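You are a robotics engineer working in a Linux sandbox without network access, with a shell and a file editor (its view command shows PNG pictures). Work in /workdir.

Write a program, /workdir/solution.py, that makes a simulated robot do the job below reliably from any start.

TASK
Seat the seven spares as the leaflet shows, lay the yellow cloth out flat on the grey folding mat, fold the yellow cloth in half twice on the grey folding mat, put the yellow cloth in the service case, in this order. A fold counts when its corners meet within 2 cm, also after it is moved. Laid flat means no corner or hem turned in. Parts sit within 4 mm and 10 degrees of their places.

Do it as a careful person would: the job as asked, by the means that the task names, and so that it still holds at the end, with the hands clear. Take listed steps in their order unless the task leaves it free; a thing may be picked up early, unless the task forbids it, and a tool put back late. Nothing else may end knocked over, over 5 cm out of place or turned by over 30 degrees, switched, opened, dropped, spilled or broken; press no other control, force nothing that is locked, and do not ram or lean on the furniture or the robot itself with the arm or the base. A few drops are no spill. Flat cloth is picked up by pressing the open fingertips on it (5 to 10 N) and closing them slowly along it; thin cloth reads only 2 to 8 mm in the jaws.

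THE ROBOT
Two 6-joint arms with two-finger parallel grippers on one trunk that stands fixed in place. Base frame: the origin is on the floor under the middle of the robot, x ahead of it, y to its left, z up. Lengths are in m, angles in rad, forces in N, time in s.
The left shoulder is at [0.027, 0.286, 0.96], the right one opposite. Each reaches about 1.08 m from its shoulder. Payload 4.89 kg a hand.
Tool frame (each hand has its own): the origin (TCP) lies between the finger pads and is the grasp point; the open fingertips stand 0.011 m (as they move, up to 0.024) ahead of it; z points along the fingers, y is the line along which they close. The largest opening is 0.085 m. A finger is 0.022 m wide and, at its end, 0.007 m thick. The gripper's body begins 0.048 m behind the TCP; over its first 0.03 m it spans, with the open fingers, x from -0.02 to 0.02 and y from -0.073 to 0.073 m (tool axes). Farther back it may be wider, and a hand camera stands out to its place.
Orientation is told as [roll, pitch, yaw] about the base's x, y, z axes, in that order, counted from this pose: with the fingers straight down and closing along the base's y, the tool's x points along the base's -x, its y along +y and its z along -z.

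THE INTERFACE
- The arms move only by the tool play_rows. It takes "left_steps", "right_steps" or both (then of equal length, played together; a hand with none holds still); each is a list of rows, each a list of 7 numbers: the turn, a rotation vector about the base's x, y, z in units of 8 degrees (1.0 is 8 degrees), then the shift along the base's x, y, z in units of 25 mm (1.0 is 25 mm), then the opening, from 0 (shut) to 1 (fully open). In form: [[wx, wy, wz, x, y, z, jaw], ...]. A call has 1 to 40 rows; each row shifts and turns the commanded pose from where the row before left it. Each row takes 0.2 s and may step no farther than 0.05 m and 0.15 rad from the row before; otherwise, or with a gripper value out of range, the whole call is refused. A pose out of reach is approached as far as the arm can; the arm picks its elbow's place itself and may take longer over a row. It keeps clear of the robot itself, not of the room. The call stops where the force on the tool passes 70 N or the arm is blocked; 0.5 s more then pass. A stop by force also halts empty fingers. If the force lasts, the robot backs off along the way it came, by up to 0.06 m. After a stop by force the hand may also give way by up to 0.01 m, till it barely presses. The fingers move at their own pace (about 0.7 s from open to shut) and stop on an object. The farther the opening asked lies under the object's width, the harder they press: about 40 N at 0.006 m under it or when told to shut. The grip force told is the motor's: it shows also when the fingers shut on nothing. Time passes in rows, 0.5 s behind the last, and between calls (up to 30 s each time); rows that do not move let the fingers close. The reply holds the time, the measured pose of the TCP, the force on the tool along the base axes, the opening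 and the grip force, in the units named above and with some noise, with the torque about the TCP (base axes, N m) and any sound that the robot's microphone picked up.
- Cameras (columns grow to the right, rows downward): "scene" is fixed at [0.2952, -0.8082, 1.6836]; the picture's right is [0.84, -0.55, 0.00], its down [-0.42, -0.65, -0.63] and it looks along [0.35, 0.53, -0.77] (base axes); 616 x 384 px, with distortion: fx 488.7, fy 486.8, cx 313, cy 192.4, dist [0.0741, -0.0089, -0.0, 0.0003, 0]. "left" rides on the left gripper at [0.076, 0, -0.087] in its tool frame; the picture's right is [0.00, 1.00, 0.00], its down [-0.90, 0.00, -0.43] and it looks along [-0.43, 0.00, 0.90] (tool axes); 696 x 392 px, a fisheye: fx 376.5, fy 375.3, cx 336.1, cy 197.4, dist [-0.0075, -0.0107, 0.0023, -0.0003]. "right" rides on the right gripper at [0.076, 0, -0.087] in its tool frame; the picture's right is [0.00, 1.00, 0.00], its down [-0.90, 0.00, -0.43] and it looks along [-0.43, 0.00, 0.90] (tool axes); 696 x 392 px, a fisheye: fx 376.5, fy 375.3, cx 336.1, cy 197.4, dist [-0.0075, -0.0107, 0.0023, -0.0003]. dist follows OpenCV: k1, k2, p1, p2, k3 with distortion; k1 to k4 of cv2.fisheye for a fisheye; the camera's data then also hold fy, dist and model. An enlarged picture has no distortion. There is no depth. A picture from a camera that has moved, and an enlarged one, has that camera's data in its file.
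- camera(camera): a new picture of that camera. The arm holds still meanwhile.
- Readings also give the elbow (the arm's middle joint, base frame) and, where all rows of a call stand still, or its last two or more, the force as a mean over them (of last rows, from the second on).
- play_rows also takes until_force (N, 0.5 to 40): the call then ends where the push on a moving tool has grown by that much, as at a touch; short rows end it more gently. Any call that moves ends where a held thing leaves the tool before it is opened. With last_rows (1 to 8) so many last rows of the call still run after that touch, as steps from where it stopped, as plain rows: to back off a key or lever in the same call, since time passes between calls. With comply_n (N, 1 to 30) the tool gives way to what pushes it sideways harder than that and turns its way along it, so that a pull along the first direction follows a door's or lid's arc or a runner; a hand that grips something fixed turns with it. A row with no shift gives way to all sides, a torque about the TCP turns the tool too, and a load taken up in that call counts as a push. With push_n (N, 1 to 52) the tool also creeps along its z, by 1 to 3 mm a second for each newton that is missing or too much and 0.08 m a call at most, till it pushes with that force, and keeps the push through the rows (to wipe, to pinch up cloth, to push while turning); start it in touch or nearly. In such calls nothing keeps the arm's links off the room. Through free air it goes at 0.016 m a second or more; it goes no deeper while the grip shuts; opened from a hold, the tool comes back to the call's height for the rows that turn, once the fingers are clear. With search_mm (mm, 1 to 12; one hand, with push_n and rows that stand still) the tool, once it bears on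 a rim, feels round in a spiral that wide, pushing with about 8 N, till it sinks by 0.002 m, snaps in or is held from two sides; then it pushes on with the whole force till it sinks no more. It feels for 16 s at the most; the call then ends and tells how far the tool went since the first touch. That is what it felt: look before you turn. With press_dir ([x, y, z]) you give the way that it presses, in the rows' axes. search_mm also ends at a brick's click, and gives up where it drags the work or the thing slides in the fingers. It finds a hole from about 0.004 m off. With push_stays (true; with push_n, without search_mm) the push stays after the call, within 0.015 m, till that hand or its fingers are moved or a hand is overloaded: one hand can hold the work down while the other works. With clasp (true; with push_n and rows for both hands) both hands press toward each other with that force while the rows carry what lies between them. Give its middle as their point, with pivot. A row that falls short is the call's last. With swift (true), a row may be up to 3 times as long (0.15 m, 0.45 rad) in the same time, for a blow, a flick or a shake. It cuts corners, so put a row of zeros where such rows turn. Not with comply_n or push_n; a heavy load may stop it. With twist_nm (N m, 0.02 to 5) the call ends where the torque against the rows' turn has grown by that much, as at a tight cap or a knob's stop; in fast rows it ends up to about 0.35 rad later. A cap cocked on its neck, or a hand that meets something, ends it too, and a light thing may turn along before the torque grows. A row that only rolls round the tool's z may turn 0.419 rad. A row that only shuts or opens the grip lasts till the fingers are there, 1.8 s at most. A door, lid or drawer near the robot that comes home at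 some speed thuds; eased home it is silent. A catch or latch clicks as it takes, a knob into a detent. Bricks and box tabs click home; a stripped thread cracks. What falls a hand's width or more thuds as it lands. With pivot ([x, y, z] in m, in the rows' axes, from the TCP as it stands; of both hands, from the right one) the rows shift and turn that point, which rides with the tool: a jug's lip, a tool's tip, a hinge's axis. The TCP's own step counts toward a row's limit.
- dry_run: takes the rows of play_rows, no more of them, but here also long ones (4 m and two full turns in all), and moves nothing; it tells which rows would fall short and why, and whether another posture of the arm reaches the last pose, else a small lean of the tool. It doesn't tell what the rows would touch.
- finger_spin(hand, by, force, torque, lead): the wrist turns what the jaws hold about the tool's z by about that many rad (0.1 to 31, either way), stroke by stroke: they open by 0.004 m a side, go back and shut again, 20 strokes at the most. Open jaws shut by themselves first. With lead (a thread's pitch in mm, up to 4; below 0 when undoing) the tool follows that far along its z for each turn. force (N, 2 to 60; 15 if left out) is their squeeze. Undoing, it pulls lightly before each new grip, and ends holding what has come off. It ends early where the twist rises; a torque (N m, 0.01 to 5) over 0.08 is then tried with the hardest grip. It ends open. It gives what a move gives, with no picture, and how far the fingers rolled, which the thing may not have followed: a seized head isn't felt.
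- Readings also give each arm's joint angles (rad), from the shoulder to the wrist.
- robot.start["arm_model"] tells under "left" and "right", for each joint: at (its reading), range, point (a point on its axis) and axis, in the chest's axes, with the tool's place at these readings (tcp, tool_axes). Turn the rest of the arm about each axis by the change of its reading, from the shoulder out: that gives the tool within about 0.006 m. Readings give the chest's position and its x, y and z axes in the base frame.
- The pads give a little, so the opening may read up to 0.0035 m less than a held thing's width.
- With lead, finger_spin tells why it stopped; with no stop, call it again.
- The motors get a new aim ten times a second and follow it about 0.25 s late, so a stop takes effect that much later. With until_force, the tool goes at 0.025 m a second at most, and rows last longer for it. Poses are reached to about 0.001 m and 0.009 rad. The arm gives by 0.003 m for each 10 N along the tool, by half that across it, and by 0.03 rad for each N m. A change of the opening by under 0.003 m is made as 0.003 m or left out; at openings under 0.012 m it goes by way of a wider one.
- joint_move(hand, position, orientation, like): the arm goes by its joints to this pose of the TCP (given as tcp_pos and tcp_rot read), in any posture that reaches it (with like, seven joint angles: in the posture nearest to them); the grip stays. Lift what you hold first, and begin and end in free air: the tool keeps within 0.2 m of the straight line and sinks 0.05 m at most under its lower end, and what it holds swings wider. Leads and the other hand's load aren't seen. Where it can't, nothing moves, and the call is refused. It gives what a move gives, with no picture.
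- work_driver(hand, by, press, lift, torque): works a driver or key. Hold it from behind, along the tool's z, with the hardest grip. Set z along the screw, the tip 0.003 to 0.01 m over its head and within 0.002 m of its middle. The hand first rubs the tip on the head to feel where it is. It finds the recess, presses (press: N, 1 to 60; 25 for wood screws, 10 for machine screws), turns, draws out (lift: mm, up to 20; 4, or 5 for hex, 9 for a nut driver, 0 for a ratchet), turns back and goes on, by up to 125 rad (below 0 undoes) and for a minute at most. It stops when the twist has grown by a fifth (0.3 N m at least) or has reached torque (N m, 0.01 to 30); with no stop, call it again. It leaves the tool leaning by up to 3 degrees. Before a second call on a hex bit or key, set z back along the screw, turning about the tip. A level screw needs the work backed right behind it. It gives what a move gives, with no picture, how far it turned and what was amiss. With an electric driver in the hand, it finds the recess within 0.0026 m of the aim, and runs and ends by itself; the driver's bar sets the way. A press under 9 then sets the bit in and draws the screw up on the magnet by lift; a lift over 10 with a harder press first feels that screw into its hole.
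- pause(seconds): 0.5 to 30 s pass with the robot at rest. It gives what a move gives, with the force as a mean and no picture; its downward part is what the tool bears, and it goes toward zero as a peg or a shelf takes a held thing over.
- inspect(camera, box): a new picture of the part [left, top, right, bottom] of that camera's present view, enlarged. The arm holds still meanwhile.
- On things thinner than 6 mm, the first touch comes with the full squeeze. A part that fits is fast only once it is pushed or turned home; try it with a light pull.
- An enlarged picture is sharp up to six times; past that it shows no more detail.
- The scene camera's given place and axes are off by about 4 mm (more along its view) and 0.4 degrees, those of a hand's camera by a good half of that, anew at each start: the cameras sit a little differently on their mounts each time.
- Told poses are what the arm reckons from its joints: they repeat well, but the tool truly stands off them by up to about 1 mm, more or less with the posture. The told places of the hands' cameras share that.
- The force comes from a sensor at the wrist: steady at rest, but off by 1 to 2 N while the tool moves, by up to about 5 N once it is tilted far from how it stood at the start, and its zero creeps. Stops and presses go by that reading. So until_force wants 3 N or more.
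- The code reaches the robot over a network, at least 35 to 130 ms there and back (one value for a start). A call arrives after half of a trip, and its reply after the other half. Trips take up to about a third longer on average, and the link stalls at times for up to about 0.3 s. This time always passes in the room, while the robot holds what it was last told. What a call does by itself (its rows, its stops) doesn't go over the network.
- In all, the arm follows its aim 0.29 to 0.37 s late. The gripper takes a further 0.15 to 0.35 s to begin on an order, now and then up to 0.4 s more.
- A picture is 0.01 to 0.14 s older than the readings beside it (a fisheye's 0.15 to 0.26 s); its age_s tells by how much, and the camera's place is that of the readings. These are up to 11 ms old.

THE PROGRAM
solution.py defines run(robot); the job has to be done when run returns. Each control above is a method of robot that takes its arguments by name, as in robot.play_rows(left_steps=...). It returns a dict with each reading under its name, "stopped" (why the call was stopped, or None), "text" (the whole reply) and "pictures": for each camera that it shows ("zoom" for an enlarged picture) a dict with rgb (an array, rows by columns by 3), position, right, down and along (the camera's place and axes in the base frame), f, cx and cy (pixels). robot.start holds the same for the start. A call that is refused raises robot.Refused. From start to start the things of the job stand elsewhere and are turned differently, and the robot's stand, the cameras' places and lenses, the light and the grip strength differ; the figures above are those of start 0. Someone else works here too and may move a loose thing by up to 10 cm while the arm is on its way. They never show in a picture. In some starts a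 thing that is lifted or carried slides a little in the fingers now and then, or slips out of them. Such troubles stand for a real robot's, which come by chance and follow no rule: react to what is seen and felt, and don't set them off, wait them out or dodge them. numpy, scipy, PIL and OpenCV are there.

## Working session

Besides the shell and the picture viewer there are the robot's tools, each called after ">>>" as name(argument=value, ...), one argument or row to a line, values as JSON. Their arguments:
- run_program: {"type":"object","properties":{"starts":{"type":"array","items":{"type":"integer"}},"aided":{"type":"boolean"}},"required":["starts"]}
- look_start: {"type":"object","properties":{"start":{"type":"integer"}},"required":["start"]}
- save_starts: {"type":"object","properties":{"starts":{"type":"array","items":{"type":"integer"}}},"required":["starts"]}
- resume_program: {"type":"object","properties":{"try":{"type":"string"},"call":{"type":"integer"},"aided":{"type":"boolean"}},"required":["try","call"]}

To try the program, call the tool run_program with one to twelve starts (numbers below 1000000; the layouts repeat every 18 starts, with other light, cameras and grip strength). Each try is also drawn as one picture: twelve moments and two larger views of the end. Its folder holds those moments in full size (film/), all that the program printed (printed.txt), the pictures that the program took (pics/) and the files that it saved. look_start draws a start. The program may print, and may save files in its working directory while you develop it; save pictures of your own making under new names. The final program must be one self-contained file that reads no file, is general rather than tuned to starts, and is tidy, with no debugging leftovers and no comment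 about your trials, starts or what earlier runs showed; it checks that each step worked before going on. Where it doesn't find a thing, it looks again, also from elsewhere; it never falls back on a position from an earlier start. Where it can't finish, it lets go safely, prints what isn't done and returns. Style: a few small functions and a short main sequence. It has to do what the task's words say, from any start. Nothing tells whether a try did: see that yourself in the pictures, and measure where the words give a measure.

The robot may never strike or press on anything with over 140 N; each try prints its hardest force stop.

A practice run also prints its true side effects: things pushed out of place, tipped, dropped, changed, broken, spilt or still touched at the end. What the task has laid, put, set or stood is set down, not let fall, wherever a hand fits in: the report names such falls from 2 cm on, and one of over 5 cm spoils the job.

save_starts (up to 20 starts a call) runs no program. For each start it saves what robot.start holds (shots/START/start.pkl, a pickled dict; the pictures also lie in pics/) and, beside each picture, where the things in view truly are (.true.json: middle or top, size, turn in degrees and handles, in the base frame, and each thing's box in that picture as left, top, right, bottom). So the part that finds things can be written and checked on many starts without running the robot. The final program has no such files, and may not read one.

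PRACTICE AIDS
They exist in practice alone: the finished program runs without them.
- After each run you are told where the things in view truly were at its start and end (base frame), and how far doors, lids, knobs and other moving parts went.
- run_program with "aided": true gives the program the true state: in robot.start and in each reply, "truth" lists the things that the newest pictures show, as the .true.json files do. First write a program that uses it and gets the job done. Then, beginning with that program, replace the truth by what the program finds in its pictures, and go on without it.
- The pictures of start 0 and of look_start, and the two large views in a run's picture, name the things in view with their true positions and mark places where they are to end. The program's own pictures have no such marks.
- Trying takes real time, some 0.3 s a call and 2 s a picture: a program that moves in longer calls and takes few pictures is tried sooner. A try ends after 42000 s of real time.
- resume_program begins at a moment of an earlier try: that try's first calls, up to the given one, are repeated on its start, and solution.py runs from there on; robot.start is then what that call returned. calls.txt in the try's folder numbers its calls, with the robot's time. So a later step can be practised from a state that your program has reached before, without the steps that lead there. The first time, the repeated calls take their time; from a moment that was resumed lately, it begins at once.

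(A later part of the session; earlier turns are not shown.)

```bash
cd /workdir && cat src/f_fold.py
```

```text
# ---------------------------------------------------------------- folding and stowing the cloth

RIDGE = 0.042


def straddle(grips, z, **leg):
    """A leg with the fingers open to both sides of each tip."""
    return fingers(grips, -RIDGE / 2, z, RIDGE, **leg)


def land(arms, grips, sweep=0):
    """Set the fingertips down on the grips; they come in from inside, along the hands' x, to sweep a curled hem outward."""
    def at(back, z, **leg):
        middle = np.mean([tip.at for tip, *_ in grips.values()], 0)
        return straddle({hand: (tip._replace(at=tip.at + back * unit(middle - tip.at)), *rest) for hand, (tip, *rest) in grips.items()}, z, **leg)

    arms.move(at(sweep, 0.022, step=0.015), at(sweep, 0.012, n=2), at(0.2 * sweep, 0.005, n=4), at(0, 0.004, n=1))


def gather(arms, grips, sweep=0):
    """Pinch up a ridge of flat cloth between the fingers; tells whether all hands hold one."""
    for _ in range(3):
        empty = {hand: grip for hand, grip in grips.items() if not has_cloth(arms, hand)}
        if not hover(arms, straddle(empty, 0.004)):
            return False
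        land(arms, empty, sweep)
        if SNAP > 1: [snap(arms, h, np.r_[g[0].at, 0.75], 0.06, 'land') for h, g in empty.items()]  #D
        close_along(arms, empty, each(empty, 7, w=0.014))
        arms.move(fingers(empty, 0, 0.02, n=3))
        arms.say('gathered', *empty)  #D
        if SNAP > 1: [snap(arms, h, np.r_[g[0].at, 0.76], 0.06, 'got') for h, g in empty.items()]  #D
        if has_cloth(arms, *grips):
            return True
    return False


def left_behind(arms, hand, tip, depth):
    """How much of the mat is still covered, down to a depth inside the edge that a hand has lifted."""
    pic, pose = arms.look(hand, np.r_[tip.at, CLOTH_TOP], 0.06), np.r_[tip.at, heading(tip.out)]
    places = placed(np.dstack(np.mgrid[-depth:-0.001:0.001, -0.01:0.01:0.001]), pose)
    cv2.imwrite('sv_%03d_behind.jpg' % arms.n, pic['rgb'][::-1, ::-1, ::-1]); log('   behind %.2f' % (paint(sample(pic, places, CLOTH_TOP), 'yellow') > 0.5).mean()); truth_gaps(arms); pickle.dump((pic, tip.at, tip.out), open('bh_%03d.pkl' % arms.n, 'wb'))  #D
    return (paint(sample(pic, places, CLOTH_TOP), 'yellow') > 0.5).mean()


def gather_hems(arms, tip):
    """Gather both hems of the doubled cloth in the left hand; gives its grip or None. The upper layer would slide on the
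    lower one, so the fingertips push it back, then rock onto their outer edges and drag the strip that they have bared."""
    def grip(inside, pitch=0):
        at = tip.at - (inside + 0.011 * along(pitch)[0]) * tip.out
        return {'left': (Tip(at, turned(tip.out, 90)), heading(tip.out) - 180, pitch)}

    for overhang in P.over, P.over + 0.003, P.over - 0.003:
        tip = hover(arms, straddle(grip(-overhang), 0.004)) and edge_near(arms, 'left', tip, lowest=True)
        if not tip:
            return None
        land(arms, grip(-overhang))
        for _ in range(2):
            arms.move(each(['left'], 3), straddle(grip(P.inside), 0.003, n=5), each(['left'], 2), push_n=4)
            arms.say('slid', 'left')  #D
            tip = edge_near(arms, 'left', tip, lowest=True) or tip
        held = grip(P.inside, P.pitch)
        arms.move(straddle(held, 0.002, n=8), each(['left'], 2), push_n=4)
        if SNAP: arms.say('rocked', 'left'); snap(arms, 'left', np.r_[tip.at - 0.01 * tip.out, 0.75], 0.05, 'on')  #D
        close_along(arms, held, each(held, 7, w=0.014))
        arms.move(fingers(held, 0, 0.02, n=3))
        arms.say('hems', 'left')  #D
        if has_cloth(arms, 'left') and left_behind(arms, 'left', tip, 0.008) < 0.6:
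            return held['left']
        arms.move(fingers(held, 0, 0.004, n=4))
        arms.move(each(held, 3), each(held, 7, w=RIDGE + 0.01), each(held, 3), push_n=4)
    return None


def drape(arms, scene, grips, slack):
    """Lift the cloth by the ridge that both hands hold, so that its halves hang together, and draw it down toward the robot."""
    span = grips['left'][0].at - grips['right'][0].at
    start, turn = grips['right'][0].at + span / 2, heading(span) - 90
    end = scene.mat[:2] + np.clip([0.48 - scene.mat[0], 0.3 * (0.11 - scene.mat[1])], [-0.155, -0.02], [-0.04, 0.02])
    run_up = min(0.28, scene.mat[0] + 0.15 - end[0])

    def line(part, middle):
        return {hand: (Tip(middle + SIDE[hand] * (norm(span) - slack) / 2 * along(90 + part * turn), along(180 + part * turn)),
                       yaw - (1 - part) * turn, *pitch) for hand, (_, yaw, *pitch) in grips.items()}

    arms.move(fingers(line(1, start), 0, 0.04), fingers(line(1, start), 0, 0.15), step=0.015)
    arms.say('up', *HANDS)  #D
    arms.move(*[fingers(line(part, end + [run_up, 0] + part * (start - end - [run_up, 0])), 0, 0.15, 0, P.slant * (1 - part))
                for part in (0.75, 0.5, 0.25, 0)], step=0.02)
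    if has_cloth(arms, *HANDS):
        if SNAP: sideview(arms, np.r_[end + [run_up, 0], 0.82], 'hang', 0.15)  #D
        crease = line(0, end)
        path = (run_up - 0.02, 0.135, P.slant), (0.6 * run_up, 0.105, P.slant), (0.1, 0.072, P.slant), (0.055, 0.04, 32), (0.023, 0.014, 45)
        arms.move(*[fingers(crease, inside, z, 0, slant) for inside, z, slant in path], step=0.015)
        arms.say('draped', *HANDS)  #D
        arms.move(fingers(crease, 0.023, 0.014, 0.04, 45, n=4), each(HANDS, 5), fingers(crease, -0.014, 0.014, 0.04, 45, n=5),
                  each(HANDS, 3), each(HANDS, 3, by=[0, 0, 0.04]))


def fold_once(arms, scene, cloth):
    """Fold the flat cloth along its middle line from far to near."""
    near_right, far_right, far_left, near_left = corners_of(cloth)
    far, near = (far_right + far_left) / 2, (near_right + near_left) / 2
    yaw = heading(far - near)
    pitch = lean('left', np.r_[hem_at(far, near, 0.5 - P.span).at, MAT_TOP + 0.06], yaw, level=True)[0]
    grips = {hand: (hem_at(far, near, 0.5 - P.span * side), yaw, pitch) for hand, side in SIDE.items()}
    if gather(arms, grips, P.sweep):
        drape(arms, scene, grips, P.slack1)


def fold_again(arms, scene, cloth):
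    """Fold the doubled cloth along the line from the middle of its hems to the middle of its crease."""
    near_right, far_right, far_left, near_left = corners_of(cloth)
    hems, crease = (far_right + far_left) / 2, (near_right + near_left) / 2
    out = unit(hems - crease)
    grips = dict(left=gather_hems(arms, Tip(hems, out)), right=(Tip(crease + 0.013 * out, turned(out, 90)), heading(out), 15))
    if grips['left'] and gather(arms, grips):
        drape(arms, scene, grips, P.slack2)
ROUNDS = 1; SNAP = 1; FORCE = 1; P = SimpleNamespace(hang=0.018, face=45, turns=2, redo=0, tall=0.008, narrow=0.015, bite=0.045, thick=0.0078, span=0.46, sweep=0.015, raised=0.005, slant=25, pitch=23, over=0.009, inside=0.003, slack1=0, slack2=0.006)  #D


def settle(arms, scene, cloth):
    """Uncurl the free corners of the folded cloth if they stand up; gives the cloth as it then lies."""
    for _ in range(2):
        for grip, height in visit(arms, scene, [tip for tip in corner_tips(arms, scene, cloth)[2:3] if tip.flaw > P.tall]):
            uncurl(arms, grip, height - 0.003, 0.004)
            cloth = find_cloth(arms, scene, cloth.outline.mean(0))
            log('FIX', arms.n, round(arms.reading['clock'])); truth_gaps(arms); close_up(arms, cloth, [2], 'fix')  #D
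            break
        else:
            break
    return cloth


def stow(arms, scene, cloth):
    """Pinch all layers at the first crease, draw the folded cloth over the case's wall and lay it in the large compartment."""
    stand_by(arms, 'left', scene)
    scene.case = find_case(arms, scene.filled, scene.case)
    tip = hem_at(*corners_of(cloth)[:2], 0.5)
    hems = {'right': (tip, heading(tip.out) + 90)}
    goal = {'right': (Tip(placed([-0.057, -0.04], scene.case), along(scene.case[2] - 90)), scene.case[2])}
    if clearance(tip.at - 0.02 * tip.out, hems['right'][1], 0.05, MAT_TOP, scene) < 0.005 or not pinch(arms, hems, P.bite, P.thick, P.narrow):
        return
    arms.move(fingers(hems, 0.06, 0.06, step=0.01), fingers(goal, 0.06, 0.06, step=0.015))
    arms.move(fingers(goal, 0.008, 0.035), step=0.01)
    arms.move(fingers(goal, 0, 0.011), step=0.005, until_force=5)
    arms.say('stowed', 'right')  #D
    arms.move(fingers(goal, -0.022, 0.013, 0.026, n=4), each(goal, 4), each(goal, 4, by=[0, 0, 0.07]))


def has_shape(cloth, across, deep):
    """Whether the cloth covers just the rectangle that it should: layers that are out of line stand out of it."""
    misses = sides_of(corners_of(cloth)) - [deep, across, deep, across]
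    log('   SHAPE', (misses * 1000).round(1), 'fill %.3f' % (cloth.area * CLOTH ** 2 / (across * deep)))  #D
    return -0.012 < misses.min() and misses.max() < 0.012 and cloth.area * CLOTH ** 2 > 0.92 * across * deep


def folds_seen(cloth, scene):
    """How often the cloth lies neatly folded: 0, 1 or 2 times on the mat, 3 for twice in the case; None if in no such way."""
    if cloth.area < 0.4 and abs(local(cloth.outline, scene.case) + [0.059, 0]).max() < 0.095:
        return 3 if has_shape(cloth, 0.14, 0.14) else None
    if not in_place(cloth, scene):
        return None
    if cloth.area < 0.4:
        return 2 if has_shape(cloth, 0.14, 0.14) else None
    if cloth.area < 0.7:
        return 1 if has_shape(cloth, 0.277, 0.139) else None
    return 0 if lies_flat(cloth, scene) else None


def pack_cloth(arms, scene):
    """Flatten, fold twice and stow the cloth. A step that changed nothing is repeated; after one that spoilt it, all begins anew."""
    at = placed([0, 0.28], scene.mat)
    for _ in range(ROUNDS + (P.redo > 0)):
        cloth, stage = flatten(arms, scene, at), 0
        log('FLAT', arms.n, round(arms.reading['clock'])); truth_gaps(arms)  #D
        for _ in range(7):
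            (fold_once, fold_again, stow)[stage](arms, scene, cloth)
            release(arms)
            cloth = find_cloth(arms, scene, placed(*[([-0.07, 0], scene.mat), ([-0.07, -0.07], scene.mat), ([-0.059, 0], scene.case)][stage]))
            seen, at = folds_seen(cloth, scene), cloth.outline.mean(0)
            log(('FOLD1', 'FOLD2', 'STOW')[stage], seen, arms.n, round(arms.reading['clock'])); truth_gaps(arms)  #D
            if SNAP: sideview(arms, np.r_[at, 0.75], 'f%d' % stage, 0.15 if stage == 0 else 0.1)  #D
            close_up(arms, cloth, [1, 2] if stage == 0 else [2], 'c%d' % stage)  #D
            if seen is None and cloth.area < (0.62, 0.34, 0)[stage] and FORCE: seen = stage + 1  #D
            if seen == P.redo > 0: P.redo = 0; CAP[0] = 900; break  #D
            if seen not in (stage, stage + 1):
                break
            if seen == 3:
                return
            stage = seen
    raise Unfinished('the cloth could not be folded and stowed')


def truth_gaps(arms):  #D
    for t in arms.thing('yellow cloth'):  #D
        C = np.array(t['own_corners']); P = (0, 1), (2, 3), (1, 2), (3, 0), (0, 2), (1, 3)  #D
        log('   GAPS', [round(norm(C[i] - C[j]) * 1000) for i, j in P], '2d', [round(norm((C[i] - C[j])[:2]) * 1000) for i, j in P], 'z', ((C[:, 2] - 0.743) * 1000).round(), t['lies_open'])  #D


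def close_up(arms, cloth, ks, tag):  #D
    h = 'left' if arms.pos('left')[2] > arms.pos('right')[2] else 'right'  #D
    for k in ks:  #D
        at = corners_of(cloth)[k]; pic = arms.look(h, np.r_[at, 0.748], 0.05)  #D
        pickle.dump((pic, at, corners_of(cloth), arms.thing('yellow cloth')), open('cu_%03d_%s_%d.pkl' % (arms.n, tag, k), 'wb'))  #D
```

```bash
cd /workdir && cat src/d_see.py src/x_g.py src/m_g1.py src/x_dev.py src/x_v.py src/m_cloth.py b.sh build.sh show.sh
```

```text
# ---------------------------------------------------------------- seeing the cloth

CLOTH, CLOTH_TOP = 0.273, MAT_TOP + 0.002
SIDE = {'left': 1, 'right': -1}
Tip = namedtuple('Tip', 'at out flaw index', defaults=(0, 0))
Cloth = namedtuple('Cloth', 'outline area tips pic')


def cross(a, b):
    return a[..., 0] * b[..., 1] - a[..., 1] * b[..., 0]


def fit_line(points):
    """A point on the best line, its direction from the first point to the last, and the largest miss."""
    middle = points.mean(0)
    way = np.linalg.svd(points - middle, full_matrices=False)[2][0]
    return middle, way * np.sign(way @ (points[-1] - points[0])), abs(cross(points - middle, way)).max()


def meet(a, b):
    return a[0] + a[1] * cross(b[0] - a[0], b[1]) / (cross(a[1], b[1]) + 1e-9)


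def tips_of(outline):
    """The outline's sharp turns; the flaw tells how unlike a true corner each one looks."""
    before, after = outline - np.roll(outline, 12, 0), np.roll(outline, -12, 0) - outline
    turn = np.arctan2(cross(before, after), (before * after).sum(1))
    tips = []
    for i in np.flatnonzero((turn > 0.6) & (turn == maximum_filter1d(turn, 25, mode='wrap'))):
        a, b = (fit_line(outline.take(i + way * np.arange(4, 24), 0, mode='wrap')) for way in (-1, 1))
        angle = np.degrees(np.arccos(np.clip(a[1] @ b[1], -1, 1)))
        flaw = max(0, (angle - 98) / 10, (75 - angle) / 40) + norm(meet(a, b) - outline[i]) / 0.004 + max(a[2], b[2]) / 0.003
        tips.append(Tip(outline[i], -unit(a[1] + b[1]), min(flaw, 9), i))
    return tips


def trace(pic, mid, half, scene, px=0.0006):
    """The largest yellow patch near mid, with its outline anticlockwise in 1 mm steps; None if there is none."""
    places = grid(mid, half, px)
    mask = (paint(blur(sample(pic, places, CLOTH_TOP), 1), 'yellow') > 0.5) & ~off_limits(places, scene)
    _, patches = cv2.connectedComponents(cv2.morphologyEx(np.uint8(mask), cv2.MORPH_CLOSE, np.ones((5, 5))))
    sizes = np.bincount(patches[mask], minlength=1)
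    if sizes.max() * px ** 2 < 0.005:
        return None
    border = cv2.findContours(np.uint8(patches == sizes.argmax()), cv2.RETR_EXTERNAL, cv2.CHAIN_APPROX_NONE)[0][0][:, 0]
    points = gaussian_filter1d(places[border[:, 1], border[:, 0]], 1, axis=0, mode='wrap')
    area = cross(points, np.roll(points, -1, 0)).sum() / 2
    points = points[::int(np.sign(area))]
    way = np.r_[0, norm(np.diff(points, axis=0)).cumsum()]
    outline = np.c_[tuple(np.interp(np.arange(0, way[-1], 0.001), way, part) for part in points.T)]
    return Cloth(outline, abs(area) / CLOTH ** 2, tips_of(outline), pic)


def stand_by(arms, hand, scene):
    """Take an empty hand out of the other's way."""
    here, spot = arms.pos(hand), np.r_[np.maximum(scene.mat[:2] + [-0.15, SIDE[hand] * 0.38], [0.42, -1]), TABLE + 0.26]
    if norm(here - spot) > 0.02:
        arms.go(hand, dict(p=[*here[:2], max(here[2], TABLE + 0.2)]), dict(p=spot, yaw=0))


def see_cloth(arms, scene, at, hand='left', radius=0.24):
    """The cloth from above, the view centred on it; None if it is not near at."""
    for _ in range(3):
        arms.jaw[hand] = OPEN
        cloth = trace(arms.view(hand, np.r_[at[:2], CLOTH_TOP], radius, 0.16 + radius, back=0.33 * radius), at, radius + 0.04, scene)
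        if cloth is None:
            return None
        middle = (cloth.outline.min(0) + cloth.outline.max(0)) / 2
        pixels = project(cloth.pic, np.c_[cloth.outline, np.full(len(cloth.outline), CLOTH_TOP)])
        if pixels.min() > 8 and (pixels < np.subtract(cloth.pic['rgb'].shape[1::-1], 8)).all() and norm(middle - at[:2]) < 0.09:
            break
        at = middle
    draw(arms, cloth, middle, hand)  #D
    return cloth


def find_cloth(arms, scene, at):
    """The cloth near at or anywhere else on the table."""
    places = [at, *placed([[0, 0.28], [0, 0], [0.15, 0.3], [0, -0.3], [0, -0.6], [0, 0.55]], scene.mat)]
    for place in places:
        hand = 'left' if place[1] > scene.mat[1] - 0.2 else 'right'
        stand_by(arms, HANDS[hand == 'left'], scene)
        cloth = see_cloth(arms, scene, place, hand)
        if cloth:
            return cloth
    raise Unfinished('the cloth was not found')


def corners_of(cloth):
    """Where the cloth's four sides would meet: near right, far right, far left, near left."""
    centre, _, turn = cv2.minAreaRect(np.float32(cloth.outline))
    sides = []
    for way in wrap(turn, 90) + np.array([180, -90, 0, 90]):
        out, across = local(cloth.outline, np.r_[centre, way]).T
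        on_side = np.flatnonzero((out > 0) & (abs(across) < 0.7 * abs(across).max()))
        sides.append(fit_line(cloth.outline[on_side]))
    return np.array([meet(a, b) for a, b in zip(sides, sides[1:] + sides[:1])])


def hem_at(a, b, part):
    """A place on the side from corner a to the next corner b."""
    return Tip(a + part * (b - a), turned(unit(b - a), -90))


def seams(cloth, px=0.0006):
    """Places inside the outline where an edge that lies on top shows as a line."""
    places = grid(cloth.outline.mean(0), 0.18, px)
    inside = cv2.fillPoly(np.zeros(places.shape[:2], np.uint8), [np.int32((cloth.outline - places[0, 0])[:, ::-1] / px)], 1)
    depth = cv2.distanceTransform(inside, cv2.DIST_L2, 3) * px
    shade, core = np.log(np.nan_to_num(sample(cloth.pic, places, CLOTH_TOP)[..., :2].mean(-1)) + 10), np.float32(depth > 0.003)
    shade, lines = core * (shade - blur(core * shade, 8) / (blur(core, 8) + 1e-6)), 0
    for turn in range(0, 180, 15):
        u, v = np.moveaxis(turned(np.dstack(np.mgrid[-20:21, -20:21]), turn), -1, 0)
        bell = np.exp(-(u / 10) ** 2 - (v / 1.7) ** 2)
        step, ridge = v * bell, (v ** 2 - np.average(v ** 2, weights=bell)) * bell
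        lines = np.maximum(lines, np.hypot(*[cv2.filter2D(shade, -1, kernel / abs(kernel).sum()) for kernel in (step, ridge)]))
    return places[(depth > 0.006) & (lines > 3.5 * np.median(lines[depth > 0.006]))]


def flaws(cloth, limit, marks=()):
    """The corners and hems that are turned in, by the outline and marks inside it; each flaw tells how far in it reaches."""
    corners, points = corners_of(cloth), np.vstack([cloth.outline, *marks])
    outs = turned(unit(np.roll(corners, -1, 0) - corners), -90)
    depths = ((corners - points[:, None]) * outs).sum(-1)
    size = depths.min(1) * (1 + (np.arange(len(points)) < len(cloth.outline))) * (depths.min(1) < 0.06)
    found = []
    while size.max() > limit:
        k = size.argmax()
        sides = depths[k] < depths[k].min() + 0.025
        found.append(Tip(points[k] + depths[k, sides] @ outs[sides], unit(outs[sides].sum(0)), size[k] * np.sqrt(sides.sum())))
        size[norm(points - points[k]) < 0.05] = 0
    log('   flaws', [(t.at.round(3).tolist(), round(heading(t.out)), round(t.flaw * 1000)) for t in found], 'sides', sides_of(corners).round(4), 'diag', norm(corners[:2] - corners[2:]).round(3))  #D
    return found


def sides_of(corners):
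    return norm(corners - np.roll(corners, -1, 0))


def corner_tips(arms, scene, cloth):
    """The tips of the cloth's corners; each one's flaw is its height, from the parallax to a second view."""
    middle = cloth.outline.mean(0)
    other = trace(arms.view('left', np.r_[middle, CLOTH_TOP], 0.24, 0.36, -90, back=0.1), middle, 0.28, scene)
    tips = []
    if other: pickle.dump((cloth.pic, other.pic, arms.thing('yellow cloth')), open('st_%03d.pkl' % arms.n, 'wb'))  #D
    for out in unit(corners_of(cloth) - middle) if other else []:
        seen = np.array([view.outline[view.outline @ out > (view.outline @ out).max() - 0.0012].mean(0) for view in (cloth, other)])
        eyes = np.array([view.pic['position'] for view in (cloth, other)])
        slopes = (seen - eyes[:, :2]) / (eyes[:, 2:] - CLOTH_TOP)
        height = (seen[0] - seen[1]) @ unit(slopes[0] - slopes[1]) / norm(slopes[0] - slopes[1])
        tips.append(Tip(seen[0] - height * slopes[0], out, height))
    for C in [np.array(t['own_corners']) for t in arms.thing('yellow cloth')]: log('   heights', [(round(t.flaw * 1000), round((C[norm(C[:, :2] - t.at).argmin(), 2] - 0.743) * 1000), round(norm(C[:, :2] - t.at).min() * 1000)) for t in tips])  #D
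    return tips


def edge_near(arms, hand, tip, lowest=False):
    """The edge of the cloth's top layer at a tip, or of whichever stands out farthest, from close by; None if there is none."""
    pic, pose = arms.look(hand, np.r_[tip.at, CLOTH_TOP], 0.04), np.r_[tip.at, heading(tip.out)]
    steps = np.dstack(np.mgrid[-0.03:0.02:0.0004, -0.013:0.013:0.0004])
    image = np.nan_to_num(blur(sample(pic, placed(steps, pose), CLOTH_TOP), 1))
    yellow = paint(image, 'yellow') > 0.5
    yellow &= lowest | (image[..., 0] > 0.45 * np.percentile(yellow * image[..., 0], 97))
    covered = yellow.sum(1) > 3
    ends = [end for end in np.flatnonzero(covered[:-1] & ~covered[1:]) if covered[max(0, end - 9):end].sum() == 9]
    log('   edge', hand, (steps[ends, 0, 0] * 1000).round(1))  #D
    if not ends:
        return None
    last = slice(ends[0] - 9, ends[0])
    edge = (steps[ends[-1], 0, 0], 0) if lowest else (steps[ends[0], 0, 0], steps[last][yellow[last]][:, 1].mean())
    return tip._replace(at=placed(edge, pose))


def draw(arms, cloth, mid, tag):  #D
    im = np.nan_to_num(sample(cloth.pic, grid(mid, 0.21, 0.0006), CLOTH_TOP)).astype(np.uint8)[..., ::-1].copy()  #D
    cr = lambda p: tuple(int(v) for v in ((np.asarray(p)[:2] - mid[:2]) / 0.0006 + 350)[::-1])  #D
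    for t in cloth.tips: cv2.circle(im, cr(t.at), 9, (255, 0, 0), 2); cv2.putText(im, '%.1f' % t.flaw, cr(t.at + 0.02 * t.out - [-0.005, 0.015]), 0, 1, (255, 255, 255), 3)  #D
    tr = (arms.thing('yellow cloth') or [None])[0]  #D
    for c in tr['own_corners'] if tr else []: cv2.circle(im, cr(c), 7, (0, 0, 255), -1); cv2.putText(im, '%d' % round((c[2] - 0.743) * 1000), cr(np.add(c, [0.008, 0.005, 0])), 0, 0.9, (0, 0, 255), 2)  #D
    cv2.imwrite('sv_%03d_%s.jpg' % (arms.n, tag), im); pickle.dump((cloth.pic, tr, mid), open('sv_%03d_%s.pkl' % (arms.n, tag), 'wb'))  #D
    log('   cloth', arms.n, tag, 'area %.2f' % cloth.area, tr and tr['lies_open'], tr and tr['own_corners'])  #D


def shove(arms, hand, start, goal, opening=0.07, push=6, z=0.006):
    def at(part, z, **leg):
        pose = start + part * (goal - start)
        return fingers({hand: (Tip(pose[:2], along(pose[2] + 90)), pose[2])}, -opening / 2, z, opening, **leg)

    if not hover(arms, at(0, z)):
        return False
    arms.move(at(0, z + 0.012, step=0.02), at(0, z, n=3))
    count = int(max(norm((goal - start)[:2]) / 0.012, abs(goal[2] - start[2]) / 4)) + 3
    arms.move(each([hand], 4), at(1, z, n=count), each([hand], 2), push_n=push)
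    arms.say('shoved', hand)
    arms.move(each([hand], 3, by=[0, 0, 0.06]))
    return True


def pair_grip(x, z, y, slant, spread, splay, **goal):
    return {hand: dict(p=[x, y + side * spread, TABLE + z] - tip_ahead(0) * axes(-90 * side, splay, slant * side)[:, 2],
                       yaw=-90 * side, tilt=(splay, slant * side), **goal) for hand, side in SIDE.items()}


def scoop(arms, scene, y, slant, spread, splay):
    def at(x, z, n=None, **goal):
        return dict(pair_grip(scene.brink + x - 0.00015 * splay, z + 0.001, y, slant, spread, splay, **goal), n=n)

    hover(arms, {h: dict(g, by=[0, 0, 0]) for h, g in pair_grip(scene.brink - 0.025, 0.0, y, slant, spread, splay, w=0.05).items()})
    if arms.move(at(-0.025, -0.004, w=0.05), step=0.025):
        arms.move(at(0.003, -0.002, w=0.05), step=0.012, until_force=8)
        arms.move(at(0.003, 0, 3, w=0.03), each(HANDS, 2), at(0, 0.005, 5, w=0.012), at(-0.001, 0.0065, 1), each(HANDS, w=0), each(HANDS, 2))
        arms.say('faces', *HANDS)
        for h, s in SIDE.items(): snap(arms, h, np.r_[scene.brink, y + s * spread, 0.75], 0.05, 'faces')
        return has_cloth(arms, *HANDS)


def fold_over(arms, scene, y, slant, spread, splay, far):
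    def at(x, z, slant, **goal):
        return pair_grip(x, z, y, slant, spread, splay, **goal)

    b, end = scene.brink, far - P.short
    c = (b + end) / 2
    arms.move(at(b + 0.012, 0.035, slant), at(b + 0.05, 0.08, slant * 0.6), at(c, P.top, slant * 0.2), step=0.012)
    arms.say('top', *HANDS); sideview(arms, np.r_[c, y, 0.78], 'top', 0.15)
    arms.move(at(c + 0.055, 0.075, 0), at(end - 0.02, 0.04, -P.lean / 2), at(end, P.low, -P.lean), step=0.012)
    arms.say('over', *HANDS); sideview(arms, np.r_[c + 0.06, y, 0.76], 'over', 0.12)
    for h, s in SIDE.items(): snap(arms, h, np.r_[end, y + s * spread, 0.75], 0.05, 'over')
    arms.move(each(HANDS, w=0.06), each(HANDS, 3), each(HANDS, 3, by=[0, 0, 0.05]))


def run(robot):
    try:
        vars(P).update(dict(op='rf', hang=0.02, face=45, push=6, splay=20, short=0.023, top=0.1, lean=0, low=0.016, Y=-0.07), **vars(variant()))
        arms, scene = resumed(robot, STATE[P.s])
        cloth = report(arms, scene, placed([-0.07, 0], scene.mat), 'START')
        if 'r' in P.op:
            nr, fr, fl, nl = corners_of(cloth)
            d = unit(fr + fl - nr - nl)
            start = np.r_[(nr + nl) / 2 + 0.009 * d, heading(d)]
            goal = np.array([scene.brink - P.hang + 0.1385, scene.mat[1] + P.Y + 0.009, 90])
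            stand_by(arms, 'left', scene)
            shove(arms, 'right', start, goal, push=P.push)
            cloth = report(arms, scene, goal[:2] + [0, 0.07], 'SHOVED')
            sideview(arms, np.r_[goal[:2] + [0, 0.07], 0.75], 'sh', 0.17)
        if 'f' in P.op:
            nr, fr, fl, nl = corners_of(cloth); log('   corners', nr, fr, fl, nl)
            y, spread = (nr[1] + nl[1]) / 2, (nl[1] - nr[1]) / 2 - 0.014
            if scoop(arms, scene, y, P.face, spread, P.splay):
                fold_over(arms, scene, y, P.face, spread, P.splay, (fr[0] + fl[0]) / 2)
            release(arms)
            cloth = report(arms, scene, np.r_[scene.brink + 0.19, y], 'FOLD2')
            sideview(arms, np.r_[scene.brink + 0.19, y, 0.75], 'f2', 0.1)
        if '3' in P.op:
            stow(arms, scene, cloth); release(arms); report_case(arms, scene)
    except Exception:
        import traceback; log(traceback.format_exc()); print('BUG')


def truth_cloth(arms, hand='left'):
    r = arms.robot.camera(camera='scene'); arms.n += 1; arms.truth = r.get('truth')
    t = arms.thing('yellow cloth')[0]
    return np.array(t['own_corners']), t['lies_open']


def square(C):
    m = C.mean(0)
    return {k: C[np.argmax((C - m)[:, :2] @ v)] for k, v in dict(nl=(-1, 1), nr=(-1, -1), fl=(1, 1), fr=(1, -1)).items()}


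def snap(arms, hand, at, r, tag):
    pic = arms.look(hand, at, r)
    cv2.imwrite('sv_%03d_%s.jpg' % (arms.n, tag), pic['rgb'][::-1, ::-1, ::-1])
    t = arms.thing('yellow cloth')
    if t: log('   snap', arms.n, tag, t[0]['lies_open'], t[0]['own_corners'])


def observe(arms, hand, at, yaw, dist=0.16, height=0.09, pitch=40):
    arms.go(hand, dict(p=[*(at[:2] - along(yaw) * dist), TABLE + height + 0.08], yaw=yaw, tilt=(pitch, 0), w=OPEN), dict(by=[0, 0, -0.08]))


def topview(arms, mat, tag, side=True):
    arms.move({'right': dict(p=[mat[0] - 0.15, mat[1] - 0.36, 1.0], yaw=0), 'left': dict(w=OPEN, by=[0, 0, 0.1])})
    pic = arms.view('left', np.r_[mat[:2], MAT_TOP], 0.23, 0.36, 0, back=0.06)
    im = np.nan_to_num(sample(pic, grid(mat, 0.2, 0.0005), 0.744)).astype(np.uint8)[..., ::-1].copy()
    t = arms.thing('yellow cloth')[0]; C = np.array(t['own_corners'])
    for j, c in enumerate(C):
        q = ((c[:2] - mat[:2]) / 0.0005 + 400)[::-1].astype(int); cv2.circle(im, tuple(q), 4, (0, 0, 255), -1); cv2.putText(im, '%d' % round((c[2] - 0.743) * 1000), tuple(q + [6, -6]), 0, 0.8, (255, 0, 0), 2)
    cv2.imwrite('sv_%03d_%s.jpg' % (arms.n, tag), im)
    pickle.dump((pic, t, mat), open('sv_%03d_%s.pkl' % (arms.n, tag), 'wb'))
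    log('   top', arms.n, tag, t['lies_open'], C.tolist(), 'sides', norm(C - np.roll(C, 1, 0)).round(3), 'diag', norm(C - np.roll(C, 2, 0))[:2].round(3))
    if side: sideview(arms, np.r_[C.mean(0)[:2], 0.75], tag)
    return C


def sideview(arms, p, tag, r=0.17):
    sc = arms.lens.get('scene')
    if sc is None: sc = arms.lens['scene'] = arms.robot.camera(camera='scene')['pictures']['scene']; arms.n += 1
    uv = project(sc, p); s = r / norm(p - sc['position']) * sc['f']
    b = np.clip([uv[0] - s * 1.2, uv[1] - s * 1.2, uv[0] + s * 1.2, uv[1] + s * 1.2], 0, [616, 384, 616, 384])
    r = arms.robot.inspect(camera='scene', box=[int(v) for v in b]); arms.n += 1; arms.truth = r.get('truth')
    cv2.imwrite('sv_%03d_%s_s.jpg' % (arms.n, tag), r['pictures']['zoom']['rgb'][..., ::-1])
    log('   side', arms.n, tag, [t['own_corners'] for t in arms.thing('yellow cloth')])
MAT_TOP = TABLE + 0.002


def resumed(robot, state):
    arms = Arms(robot)
    mat, leaflet, case, mount = state
    arms.mount = {h: np.array(m) for h, m in mount.items()}
    return arms, SimpleNamespace(mat=np.array(mat), brink=mat[0] - 0.218, leaflet=np.array(leaflet), case=np.array(case), loose=[], filled=7)


def variant():
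    import fcntl
    with open('/workdir/queue.txt', 'r+') as f:
        fcntl.flock(f, fcntl.LOCK_EX); lines = f.read().split('\n'); f.seek(0); f.truncate(); f.write('\n'.join(lines[1:]))
    log('VARIANT', lines[0])
    return SimpleNamespace(**eval('dict(%s)' % lines[0]))


def report(arms, scene, at, tag):
    cloth = find_cloth(arms, scene, at)
    flaws(cloth, 0.012); truth_gaps(arms)
    log(tag, arms.n, round(arms.reading['clock']))
    return cloth


def report_case(arms, scene, tag='STOW'):
    cloth = see_cloth(arms, scene, placed([-0.059, 0], scene.case), 'right', 0.14)
    if cloth: flaws(cloth, 0.012); log('   in case', local(cloth.outline, scene.case).min(0) + [0.059, 0], local(cloth.outline, scene.case).max(0) + [0.059, 0]); truth_gaps(arms)
    log(tag, arms.n, round(arms.reading['clock']))
    sideview(arms, np.r_[placed([-0.059, 0], scene.case), 0.75], 'case', 0.1)
    return cloth


def run(robot):
    arms = Arms(robot)
    try:
        vars(P).update(vars(variant())); CAP[0] = 620
        scene = survey(arms); scene.filled = 7
        pickle.dump((scene.mat, scene.leaflet, scene.case, arms.mount), open('scene.pkl', 'wb'))
        pack_cloth(arms, scene)
    except Unfinished as e:
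        print('not done:', e); log('not done', e)
    except Exception:
        import traceback; log(traceback.format_exc()); print('BUG')
#!/bin/bash
./build.sh a_base.py b_see.py c_spares.py d_see.py e_flat.py $( [ -f src/f_fold.py ] && echo f_fold.py ) x_dev.py state.py "$@"
#!/bin/bash
# usage: build.sh files...   (dev build);  FINAL=1 build.sh files...
cd /workdir/src
if [ -n "$FINAL" ]; then cat "$@" | grep -v '#D$' > ../solution.py; else cat "$@" > ../solution.py; fi
cd ..; python3 -c "import ast;ast.parse(open('solution.py').read())" && wc -l solution.py
#!/bin/bash
cd /workdir; R=$(ls -d runs/[01]* | tail -1); echo $R; cut -c1-${3:-180} $R/log.txt; python3 dev/sheet.py ${1:-4} ${2:-450} $(ls $R/sv_*.jpg)
```

```bash
cd /workdir && cat src/m_spares.py; sed -n '/^def survey/,/^def /p' src/c_spares.py; sed -n '/^def obstacles/,/^def off_limits/p' src/c_spares.py; cat dev/stack.py dev/state.py; ls runs | tail -20
```

```text
def run(robot):
    arms = Arms(robot)
    try:
        scene = survey(arms)
        
        while scene.filled < len(POCKETS):
            seat_next(arms, scene)
    except Unfinished as e:
        print('not done:', e)
    except Exception:  #D
        import traceback; log(traceback.format_exc()); print('BUG')  #D
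    arms.say('end', 'right')  #D
def survey(arms):
    """Find the mat, the table's edge, the leaflet and the case, and calibrate both hand cameras on them."""
    arms.move({hand: dict(by=[0, 0, TABLE + 0.46 - arms.pos(hand)[2]]) for hand in HANDS})
    arms.park('right')
    mat, brink = find_mat(arms)
    arms.park('left')
    case = calibrate_on_case(arms, find_case(arms))
    leaflet = search(arms, 'right', LEAFLET, 'leaflet', placed([0.36, 0.03], case))
    return SimpleNamespace(mat=mat, brink=brink, leaflet=leaflet, case=case, loose=[], filled=0)
def obstacles(scene):
    """Points (x, y, z) on the case's walls, the leaflet and the other spares."""
    walls = [np.linspace((x, -0.094), (x, 0.094), 40) for x in (-0.15, 0.035, 0.15)]
    walls += [np.linspace((-0.15, y), (0.15, y), 60) for y in (-0.094, 0.094)]
    points = [(*at, TABLE + 0.024) for at in placed(np.vstack(walls), scene.case)]
    points += [(*placed([0.36 * z, y], scene.leaflet), TABLE + z) for z in (0.03, 0.08, 0.14) for y in np.linspace(-0.22, 0.22, 45)]
    seated = [Spare(POCKETS[k][0], pocket(k, scene.case), floor=CASE_FLOOR) for k in range(scene.filled)]
    for name, pose, _, floor, _ in scene.loose + seated:
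        radius, height = SPARES[name][:2]
        for r, z in (radius, min(height, 0.024 if name == 'cup' else 0.058)), (0.008, height):
            points += [(*pose[:2] + r * along(a), floor + z) for a in range(0, 360, 20)]
    return np.array(points)


def clearance(at, yaw, opening, tips, scene):
    """The least room round the open hand with its fingertips at height tips, up to 2 cm."""
    points = obstacles(scene)
    points = points[points[:, 2] > tips]
    x, y = abs(local(points, np.r_[at[:2], yaw])).T
    up = points[:, 2] - tips
    out = np.minimum(0.073, opening / 2 + np.interp(up, [0, 0.02, 0.04, 0.06], [0.008, 0.011, 0.026, 0.05]))
    return np.maximum(x - np.interp(up, [0.025, 0.04], [0.012, 0.02]), y - out).min(initial=0.02)


def best_yaw(spare, gap, scene):
    """The hand's yaw with the most room round a standing spare."""
    _, _, width, tips = SPARES[spare.name]
    yaws = wrap(spare.pose[2], 90) + np.array([-90, 0, 90]) if spare.name == 'relay' else np.arange(-90, 91, 10)
    return max(yaws[abs(yaws) < 105],
               key=lambda yaw: clearance(spare.pose, yaw, width + gap, spare.floor + tips - 0.003, scene) - 2e-5 * abs(yaw))


def holds(arms, name):
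    return abs(arms.width('right') - SPARES[name][2]) < 0.0045


def let_go(arms, gap=0.01):
    arms.go('right', dict(w=min(OPEN, arms.width('right') + gap)))
    arms.go('right', dict(by=[0, 0, 0.09]), step=0.02)


def lower(arms, at, z, **goal):
    """Lower the right hand until it feels something; gives how far over z that is."""
    arms.go('right', dict(p=[*at, z - 0.011], **goal), step=0.002, until_force=4)
    return arms.pos('right')[2] - z


def pick(arms, spare, scene):
    """Grip a standing spare, checking on the way down that it is still there; tells whether it is in the hand."""
    name, pose, _, floor, _ = spare
    _, height, width, _ = SPARES[name]
    arms.go('right', dict(p=[*pose[:2], TABLE + 0.15], yaw=best_yaw(spare, 0.018, scene), w=width + 0.018),
            dict(p=[*pose[:2], floor + min(height, 0.055) + 0.03]), step=0.03)
    pic = arms.look('right', np.r_[pose[:2], floor + 0.04], 0.04)
    still_there, _ = locate([pic], LOOKS[name, 'upright'], pose, 0.004, 0.0004, (pose[2],), floor)
    log('   still %.2f' % still_there)  #D
    if still_there > 0.15 and arms.go('right', dict(p=[*pose[:2], grip_height(name, floor)]), step=0.005, until_force=5):
        arms.go('right', dict(w=width - 0.012))
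        arms.say('grip', 'right')  #D
        if holds(arms, name):
            return True
    let_go(arms)
    return False


def carry(arms, to, yaw, scene, radius, below):
    """Carry a spare that ends below under the hand over a point, as low as may be; tells whether it is still held."""
    start, points, width = arms.pos('right')[:2], obstacles(scene), arms.width('right')

    def needed(via):
        path = np.vstack([np.linspace(start, via, 40), np.linspace(via, to, 40)])
        gap = norm(points[:, None, :2] - path).min(1)
        return max([TABLE + 0.024 + below, *points[gap < radius + 0.006, 2] + below,
                    *points[gap < width / 2 + 0.03, 2] + tip_ahead(width)]) + 0.012

    via = min([(start + to) / 2 + r * along(a) for r in (0, 0.04, 0.08) for a in range(90, 271, 45)], key=needed)
    z = needed(via)
    log('   carry foot %.3f' % (z - below - TABLE), via - (start + to) / 2)  #D
    for goal in dict(p=[*start, z]), dict(p=[*via, z], yaw=yaw), dict(p=[*to, z]):
        if not arms.go('right', goal, step=0.022) and arms.reading['stopped'] or arms.width('right') < arms.jaw['right'] + 0.004:
            arms.say('LOST', 'right')  #D
            return False
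        if DROP and scene.filled not in DROP and np.random.default_rng(arms.n + int(start[0] * 1e5)).random() < (0.3 if goal['p'][0] == start[0] else 1):  #D
            DROP.append(scene.filled); arms.go('right', dict(by=[*(to - via) * 0.6 * (arms.n % 3 > 0) * ('yaw' in goal), 0.005], tilt=(25, 10))); arms.go('right', dict(w=0.07)); arms.go('right', dict(by=[0, 0, 0.03], tilt=(0, 0))); return False  #D
    return True


def load(arms):
    """The force and torque on the right hand, at rest."""
    readings = [arms.robot.pause(seconds=0.5) for _ in range(2)]
    arms.n += 2  #D
    return np.mean([[r['right_mean force'], r['right_wrist_torque']] for r in readings], 0)


def insert(arms, name, at):
    """Lower the held spare into its pocket. Where it lands on the rim, the wrist's torque tells on which side."""
    z = grip_height(name, CASE_FLOOR)
    spots = at + np.array([r * along(a) for r, n in ((0, 1), (0.0017, 6), (0.0034, 12)) for a in np.arange(n) * 360 / n])
    odds = -norm(spots - at) / 0.002
    for _ in range(5):
        spot = spots[odds.argmax()]
        arms.go('right', dict(p=[*spot, z + 0.024]), step=0.015)
        free = load(arms)
        high = lower(arms, spot, z)
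        arms.say('down %.1f' % (high * 1000), 'right')  #D
        if high > 0.003 and holds(arms, name):
            arms.move({'right': {}, 'n': 6}, push_n=7, push_stays=True)
            force, torque = load(arms) - free
            contact = (np.array([-torque[1], torque[0]]) - (z - CASE_FLOOR) * force[:2]) / max(force[2], 5)
            arms.say('push %.1f' % ((arms.pos('right')[2] - z) * 1000), 'right'); log('     lever', contact * 1000)  #D
            if name == 'filter' or norm(contact) < 0.004:
                arms.move({'right': {}, 'n': 6}, push_n=25)
                arms.say('firm %.1f' % ((arms.pos('right')[2] - z) * 1000), 'right')  #D
            odds -= 10 * (norm(spots - spot) < 0.001) + (spots - spot) @ contact / (norm(spots - spot) + 0.001) / 0.005
        if not holds(arms, name) or arms.pos('right')[2] - z < 0.0095:
            return holds(arms, name)
    return False


def press_home(arms, name, at):
    """Press a spare to the floor of its pocket with the shut fingers; tells whether its top ends at the right height."""
    z = CASE_FLOOR + SPARES[name][1] + tip_ahead(0)
    arms.go('right', dict(p=[*at, z + 0.035], w=0), dict(p=[*at, z + 0.016]), step=0.015)
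    high = lower(arms, at, z)
    for force in 20, 35, 50:
        arms.say('top %.1f' % (high * 1000), 'right')  #D
        if high > 0.0015:
            arms.move({'right': {}, 'n': 8}, push_n=force)
            arms.go('right', dict(p=[*at, z + high + 0.003]))
            high = lower(arms, at, z)
        else: break  #D
    arms.go('right', dict(by=[0, 0, 0.06]), step=0.02)
    return -0.008 < high < 0.003


def seat(arms, spare, scene):
    """Bring a standing spare into the next pocket; tells whether it sits. If it will not go in, it is put back."""
    name, target = spare.name, pocket(scene.filled, scene.case)
    if norm(spare.pose[:2] - target[:2]) < 0.003 and spare.floor == CASE_FLOOR:
        return press_home(arms, name, target[:2])
    if not pick(arms, spare, scene):
        return False
    home_yaw, yaw = arms.angles('right')[0], best_yaw(Spare(name, target, floor=CASE_FLOOR), 0.01, scene)
    size = SPARES[name][0], grip_height(name, 0)
    inserted = carry(arms, target[:2], yaw, scene, *size) and insert(arms, name, target[:2])
    if not inserted and holds(arms, name) and carry(arms, spare.pose[:2], home_yaw, scene, *size):
        lower(arms, spare.pose[:2], grip_height(name, spare.floor))
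    let_go(arms)
    return inserted and press_home(arms, name, target[:2])


def fetch(arms, spare, scene, bench, tries):
    """Lay a fallen spare along the bench, a free spot of the mat; tells whether the grip found it."""
    name, pose, state, floor, _ = spare
    height, across = SPARES[name][1], max(band[2] for band in BANDS[name]) / 500
    tips = floor + (0.003 if state == 'lying' else height - 0.018)
    grips = [(placed([x * height, 0], pose), 0, across + 0.014) for x in (0, -0.2, 0.2, -0.45, 0.45)]
    if height < 0.07:
        length = height if state == 'lying' else across
        grips[3:3] = [(placed([0, y], pose), 90, length + 0.014) for y in (0, -0.008, 0.008)]
    grips.sort(key=lambda grip: -min(0.002, clearance(grip[0], pose[2] + grip[1], grip[2], tips + 0.003, scene)))
    at, turn, opening = grips[2 * tries]
    arms.go('right', dict(p=[*at, TABLE + 0.15], yaw=wrap(pose[2] + turn + 25, 180) - 25, w=opening), dict(p=[*at, tips + 0.06]))
    arms.go('right', dict(p=[*at, tips + tip_ahead(opening - 0.02)]), step=0.004, until_force=5)
    z = arms.pos('right')[2] - floor
    arms.go('right', dict(w=0))
    arms.say('fetch', 'right')  #D
    gripped = arms.width('right') > 0.006
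    if gripped and carry(arms, bench[:2], bench[2] + turn, scene, height / 2 + norm(at - pose[:2]), z):
        arms.go('right', dict(p=[*bench[:2], MAT_TOP + z + 0.02]), step=0.02)
        lower(arms, bench[:2], MAT_TOP + z)
    let_go(arms, 0.016)
    return gripped


def roll_over(arms, spare, yaw):
    """Turn a spare on the bench by a quarter turn: an inverted one onto its side, a lying one onto its foot."""
    name, pose, state, _, _ = spare
    radius, height, _, _ = SPARES[name]
    if state == 'lying':
        yaw, ahead, before, after = 35 + wrap(pose[2] - 35), 0.034 - height / 2, max(0.026, radius + 0.008), 0.034
    else:
        ahead, before, after = 0.012, 0.036, radius + 0.012
    at = placed([ahead, 0], np.r_[pose[:2], yaw])
    arms.go('right', dict(p=[*at, TABLE + 0.12], yaw=yaw, w=2 * radius + 0.02), dict(tilt=(-50, 0)),
            dict(p=[*at, MAT_TOP + before + 0.04], tilt=(-50, 0)))
    arms.go('right', dict(p=[*at, MAT_TOP + before], tilt=(-50, 0)), step=0.004, until_force=5)
    arms.go('right', dict(w=0))
    arms.say('roll', 'right')  #D
    arms.go('right', dict(by=[0, 0, 0.025]), dict(p=[*at, MAT_TOP + after + 0.018], tilt=(40, 0)), step=0.015)
    lower(arms, at, MAT_TOP + after, tilt=(40, 0))
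    arms.say('rolled', 'right')  #D
    let_go(arms, 0.03)
    arms.go('right', dict(p=[*at, TABLE + 0.15]))


def seat_next(arms, scene):
    """Seat the leaflet's next spare; if it has fallen over, it is first stood up on the mat."""
    names = [name for name, _, _ in POCKETS[scene.filled:]]
    bench = placed([-0.07, -0.055], scene.mat)
    bench = np.r_[bench, heading(bench - ARM_ROOT['right'][:2]) - 95]
    guesses, failures, stale = [], [], all(other.name != names[0] for other in scene.loose)
    for attempt in range(18):
        if stale:
            scene.loose, stale = spot_spares(arms, scene, placed([0.03, -0.23], scene.case), names), False
        spare = find_spare(arms, scene, names[0], guesses + [other.pose for other in scene.loose if other.name == names[0]], failures)
        scene.loose = [other for other in scene.loose if norm(other.pose[:2] - spare.pose[:2]) > 0.02]
        period = 180 if spare.state == 'lying' else 90 if spare.name == 'relay' else 1
        if spare.state == 'upright':
            sits = seat(arms, spare, scene)
            log('SEAT', scene.filled, spare.name, attempt, sits)  #D
            guesses, stale, scene.filled = [arms.pos('right')], True, scene.filled + sits
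            scene.case = find_case(arms, scene.filled, scene.case)
            if sits:
                return
            failures += [spare.pose] * (1 if spare.sure else 2)
            continue
        if norm(spare.pose[:2] - bench[:2]) < 0.04 and abs(wrap(spare.pose[2] - bench[2], period)) < 11:
            roll_over(arms, spare, bench[2])
        elif not fetch(arms, spare, scene, bench, tries_at(spare.pose, failures)):
            failures += [spare.pose] * (1 if spare.sure else 2)
        guesses = [arms.pos('right')]
    raise Unfinished(f'the {names[0]} could not be seated')


def survey(arms):
    """Find the mat, the table's edge, the leaflet and the case, and calibrate both hand cameras on them."""
    arms.move({hand: dict(by=[0, 0, TABLE + 0.46 - arms.pos(hand)[2]]) for hand in HANDS})
    arms.park('right')
    mat, brink = find_mat(arms)
    arms.park('left')
    case = calibrate_on_case(arms, find_case(arms))
    leaflet = search(arms, 'right', LEAFLET, 'leaflet', placed([0.36, 0.03], case))
    return SimpleNamespace(mat=mat, brink=brink, leaflet=leaflet, case=case, loose=[], filled=0)
"""per-layer corner offsets after FOLD1 / FOLD2 / STOW: (along, lateral, z) in mm"""
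import sys, glob, re, numpy as np
def corners_before(L, i):
    for l in L[i::-1]:
        m = re.search(r'(\[\[.*\]\])', l)
        if m and l.startswith('   cloth'): return np.array(eval(m.group(1))) * 1000
for run in sys.argv[1:]:
  for r in sorted(glob.glob('runs/%s_start*' % run)):
    try: L = open(r + '/log.txt').read().split('\n')
    except: continue
    order = None
    for i, l in enumerate(L):
        tag = l.split(' ')[0]
        if tag not in ('FLAT', 'FOLD1', 'FOLD2', 'STOW', 'START', 'FIX'): continue
        C = corners_before(L, i)
        if C is None: continue
        d = np.linalg.norm(C[:, None] - C, axis=-1)
        if tag == 'FLAT' or (tag == 'START' and np.sort(d[0])[1] > 150):
            # fold 1: right half (y small) ends at the bottom or top?
            m = C.mean(0); k = {n: int(np.argmax((C - m)[:, :2] @ v)) for n, v in dict(nl=(-1, 1), nr=(-1, -1), fl=(1, 1), fr=(1, -1)).items()}
            flat = k; print(r[5:], 'flat z', {n: int(C[j, 2] - 743) for n, j in k.items()})
            order = None; continue
        if tag == 'FOLD1' or (tag == 'START' and d.max() > 150):
            left = np.argsort(-C[:, 1])[:2]; right = np.argsort(-C[:, 1])[2:]
            # the flat cloth's left half ends as the bottom layer
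            try: bot = {flat['nl'], flat['fl']}
            except NameError: bot = {left[C[left, 2].argmin()], right[C[right, 2].argmin()]}
            lb = [j for j in left if j in bot]; rb = [j for j in right if j in bot]
            if len(lb) != 1 or len(rb) != 1: print('  ??', C); continue
            lb, rb = lb[0], rb[0]; lt = [j for j in left if j != lb][0]; rt = [j for j in right if j != rb][0]
            order = [lt, lb, rb, rt]
            print('   f1  left top-bot', (C[lt] - C[lb])[:2].round().astype(int), 'z', int(C[lb, 2] - 743), int(C[lt, 2] - 743), '  right top-bot', (C[rt] - C[rb])[:2].round().astype(int), 'z', int(C[rb, 2] - 743), int(C[rt, 2] - 743))
            continue
        if order is None: order = list(np.argsort(C[:, 2]))
        if tag in ('STOW', 'FIX') and 87 < int(run) < 95: C = np.c_[C[:, 1], -C[:, 0], C[:, 2]]
        m = C[order[1:3]].mean(0); z0 = 745 if tag == 'STOW' else 743
        print('   %-5s' % tag, ' '.join('L%d(%3d,%3d,z%2d)' % (n + 1, *(C[j] - m)[:2].round(), C[j, 2] - z0) for n, j in enumerate(order)), 'max %d (%d)' % (d.max(), np.linalg.norm((C[:, None] - C)[..., :2], axis=-1).max()))
import pickle, sys, glob, numpy as np
S={}
for run in sys.argv[1:]:
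  for r in glob.glob('runs/%s_start*/scene.pkl'%run):
    m = pickle.load(open(r, 'rb')); f=lambda a: np.round(a,5).tolist()
    S[int(r.split('start')[1].split('/')[0])]=(f(m[0]), f(m[1]), f(m[2]), {h: f(v) for h, v in m[3].items()})
open('src/state.py', 'w').write('\nSTATE = %r\n' % (S,))
096_start2
096_start3
096_start4
096_start5
096_start7
096_start9
097_start7
098_start56
098_start57
098_start58
098_start59
098_start61
098_start67
098_start68
098_start72
098_start73
098_start74
098_start79
098_start86
099_start61
```

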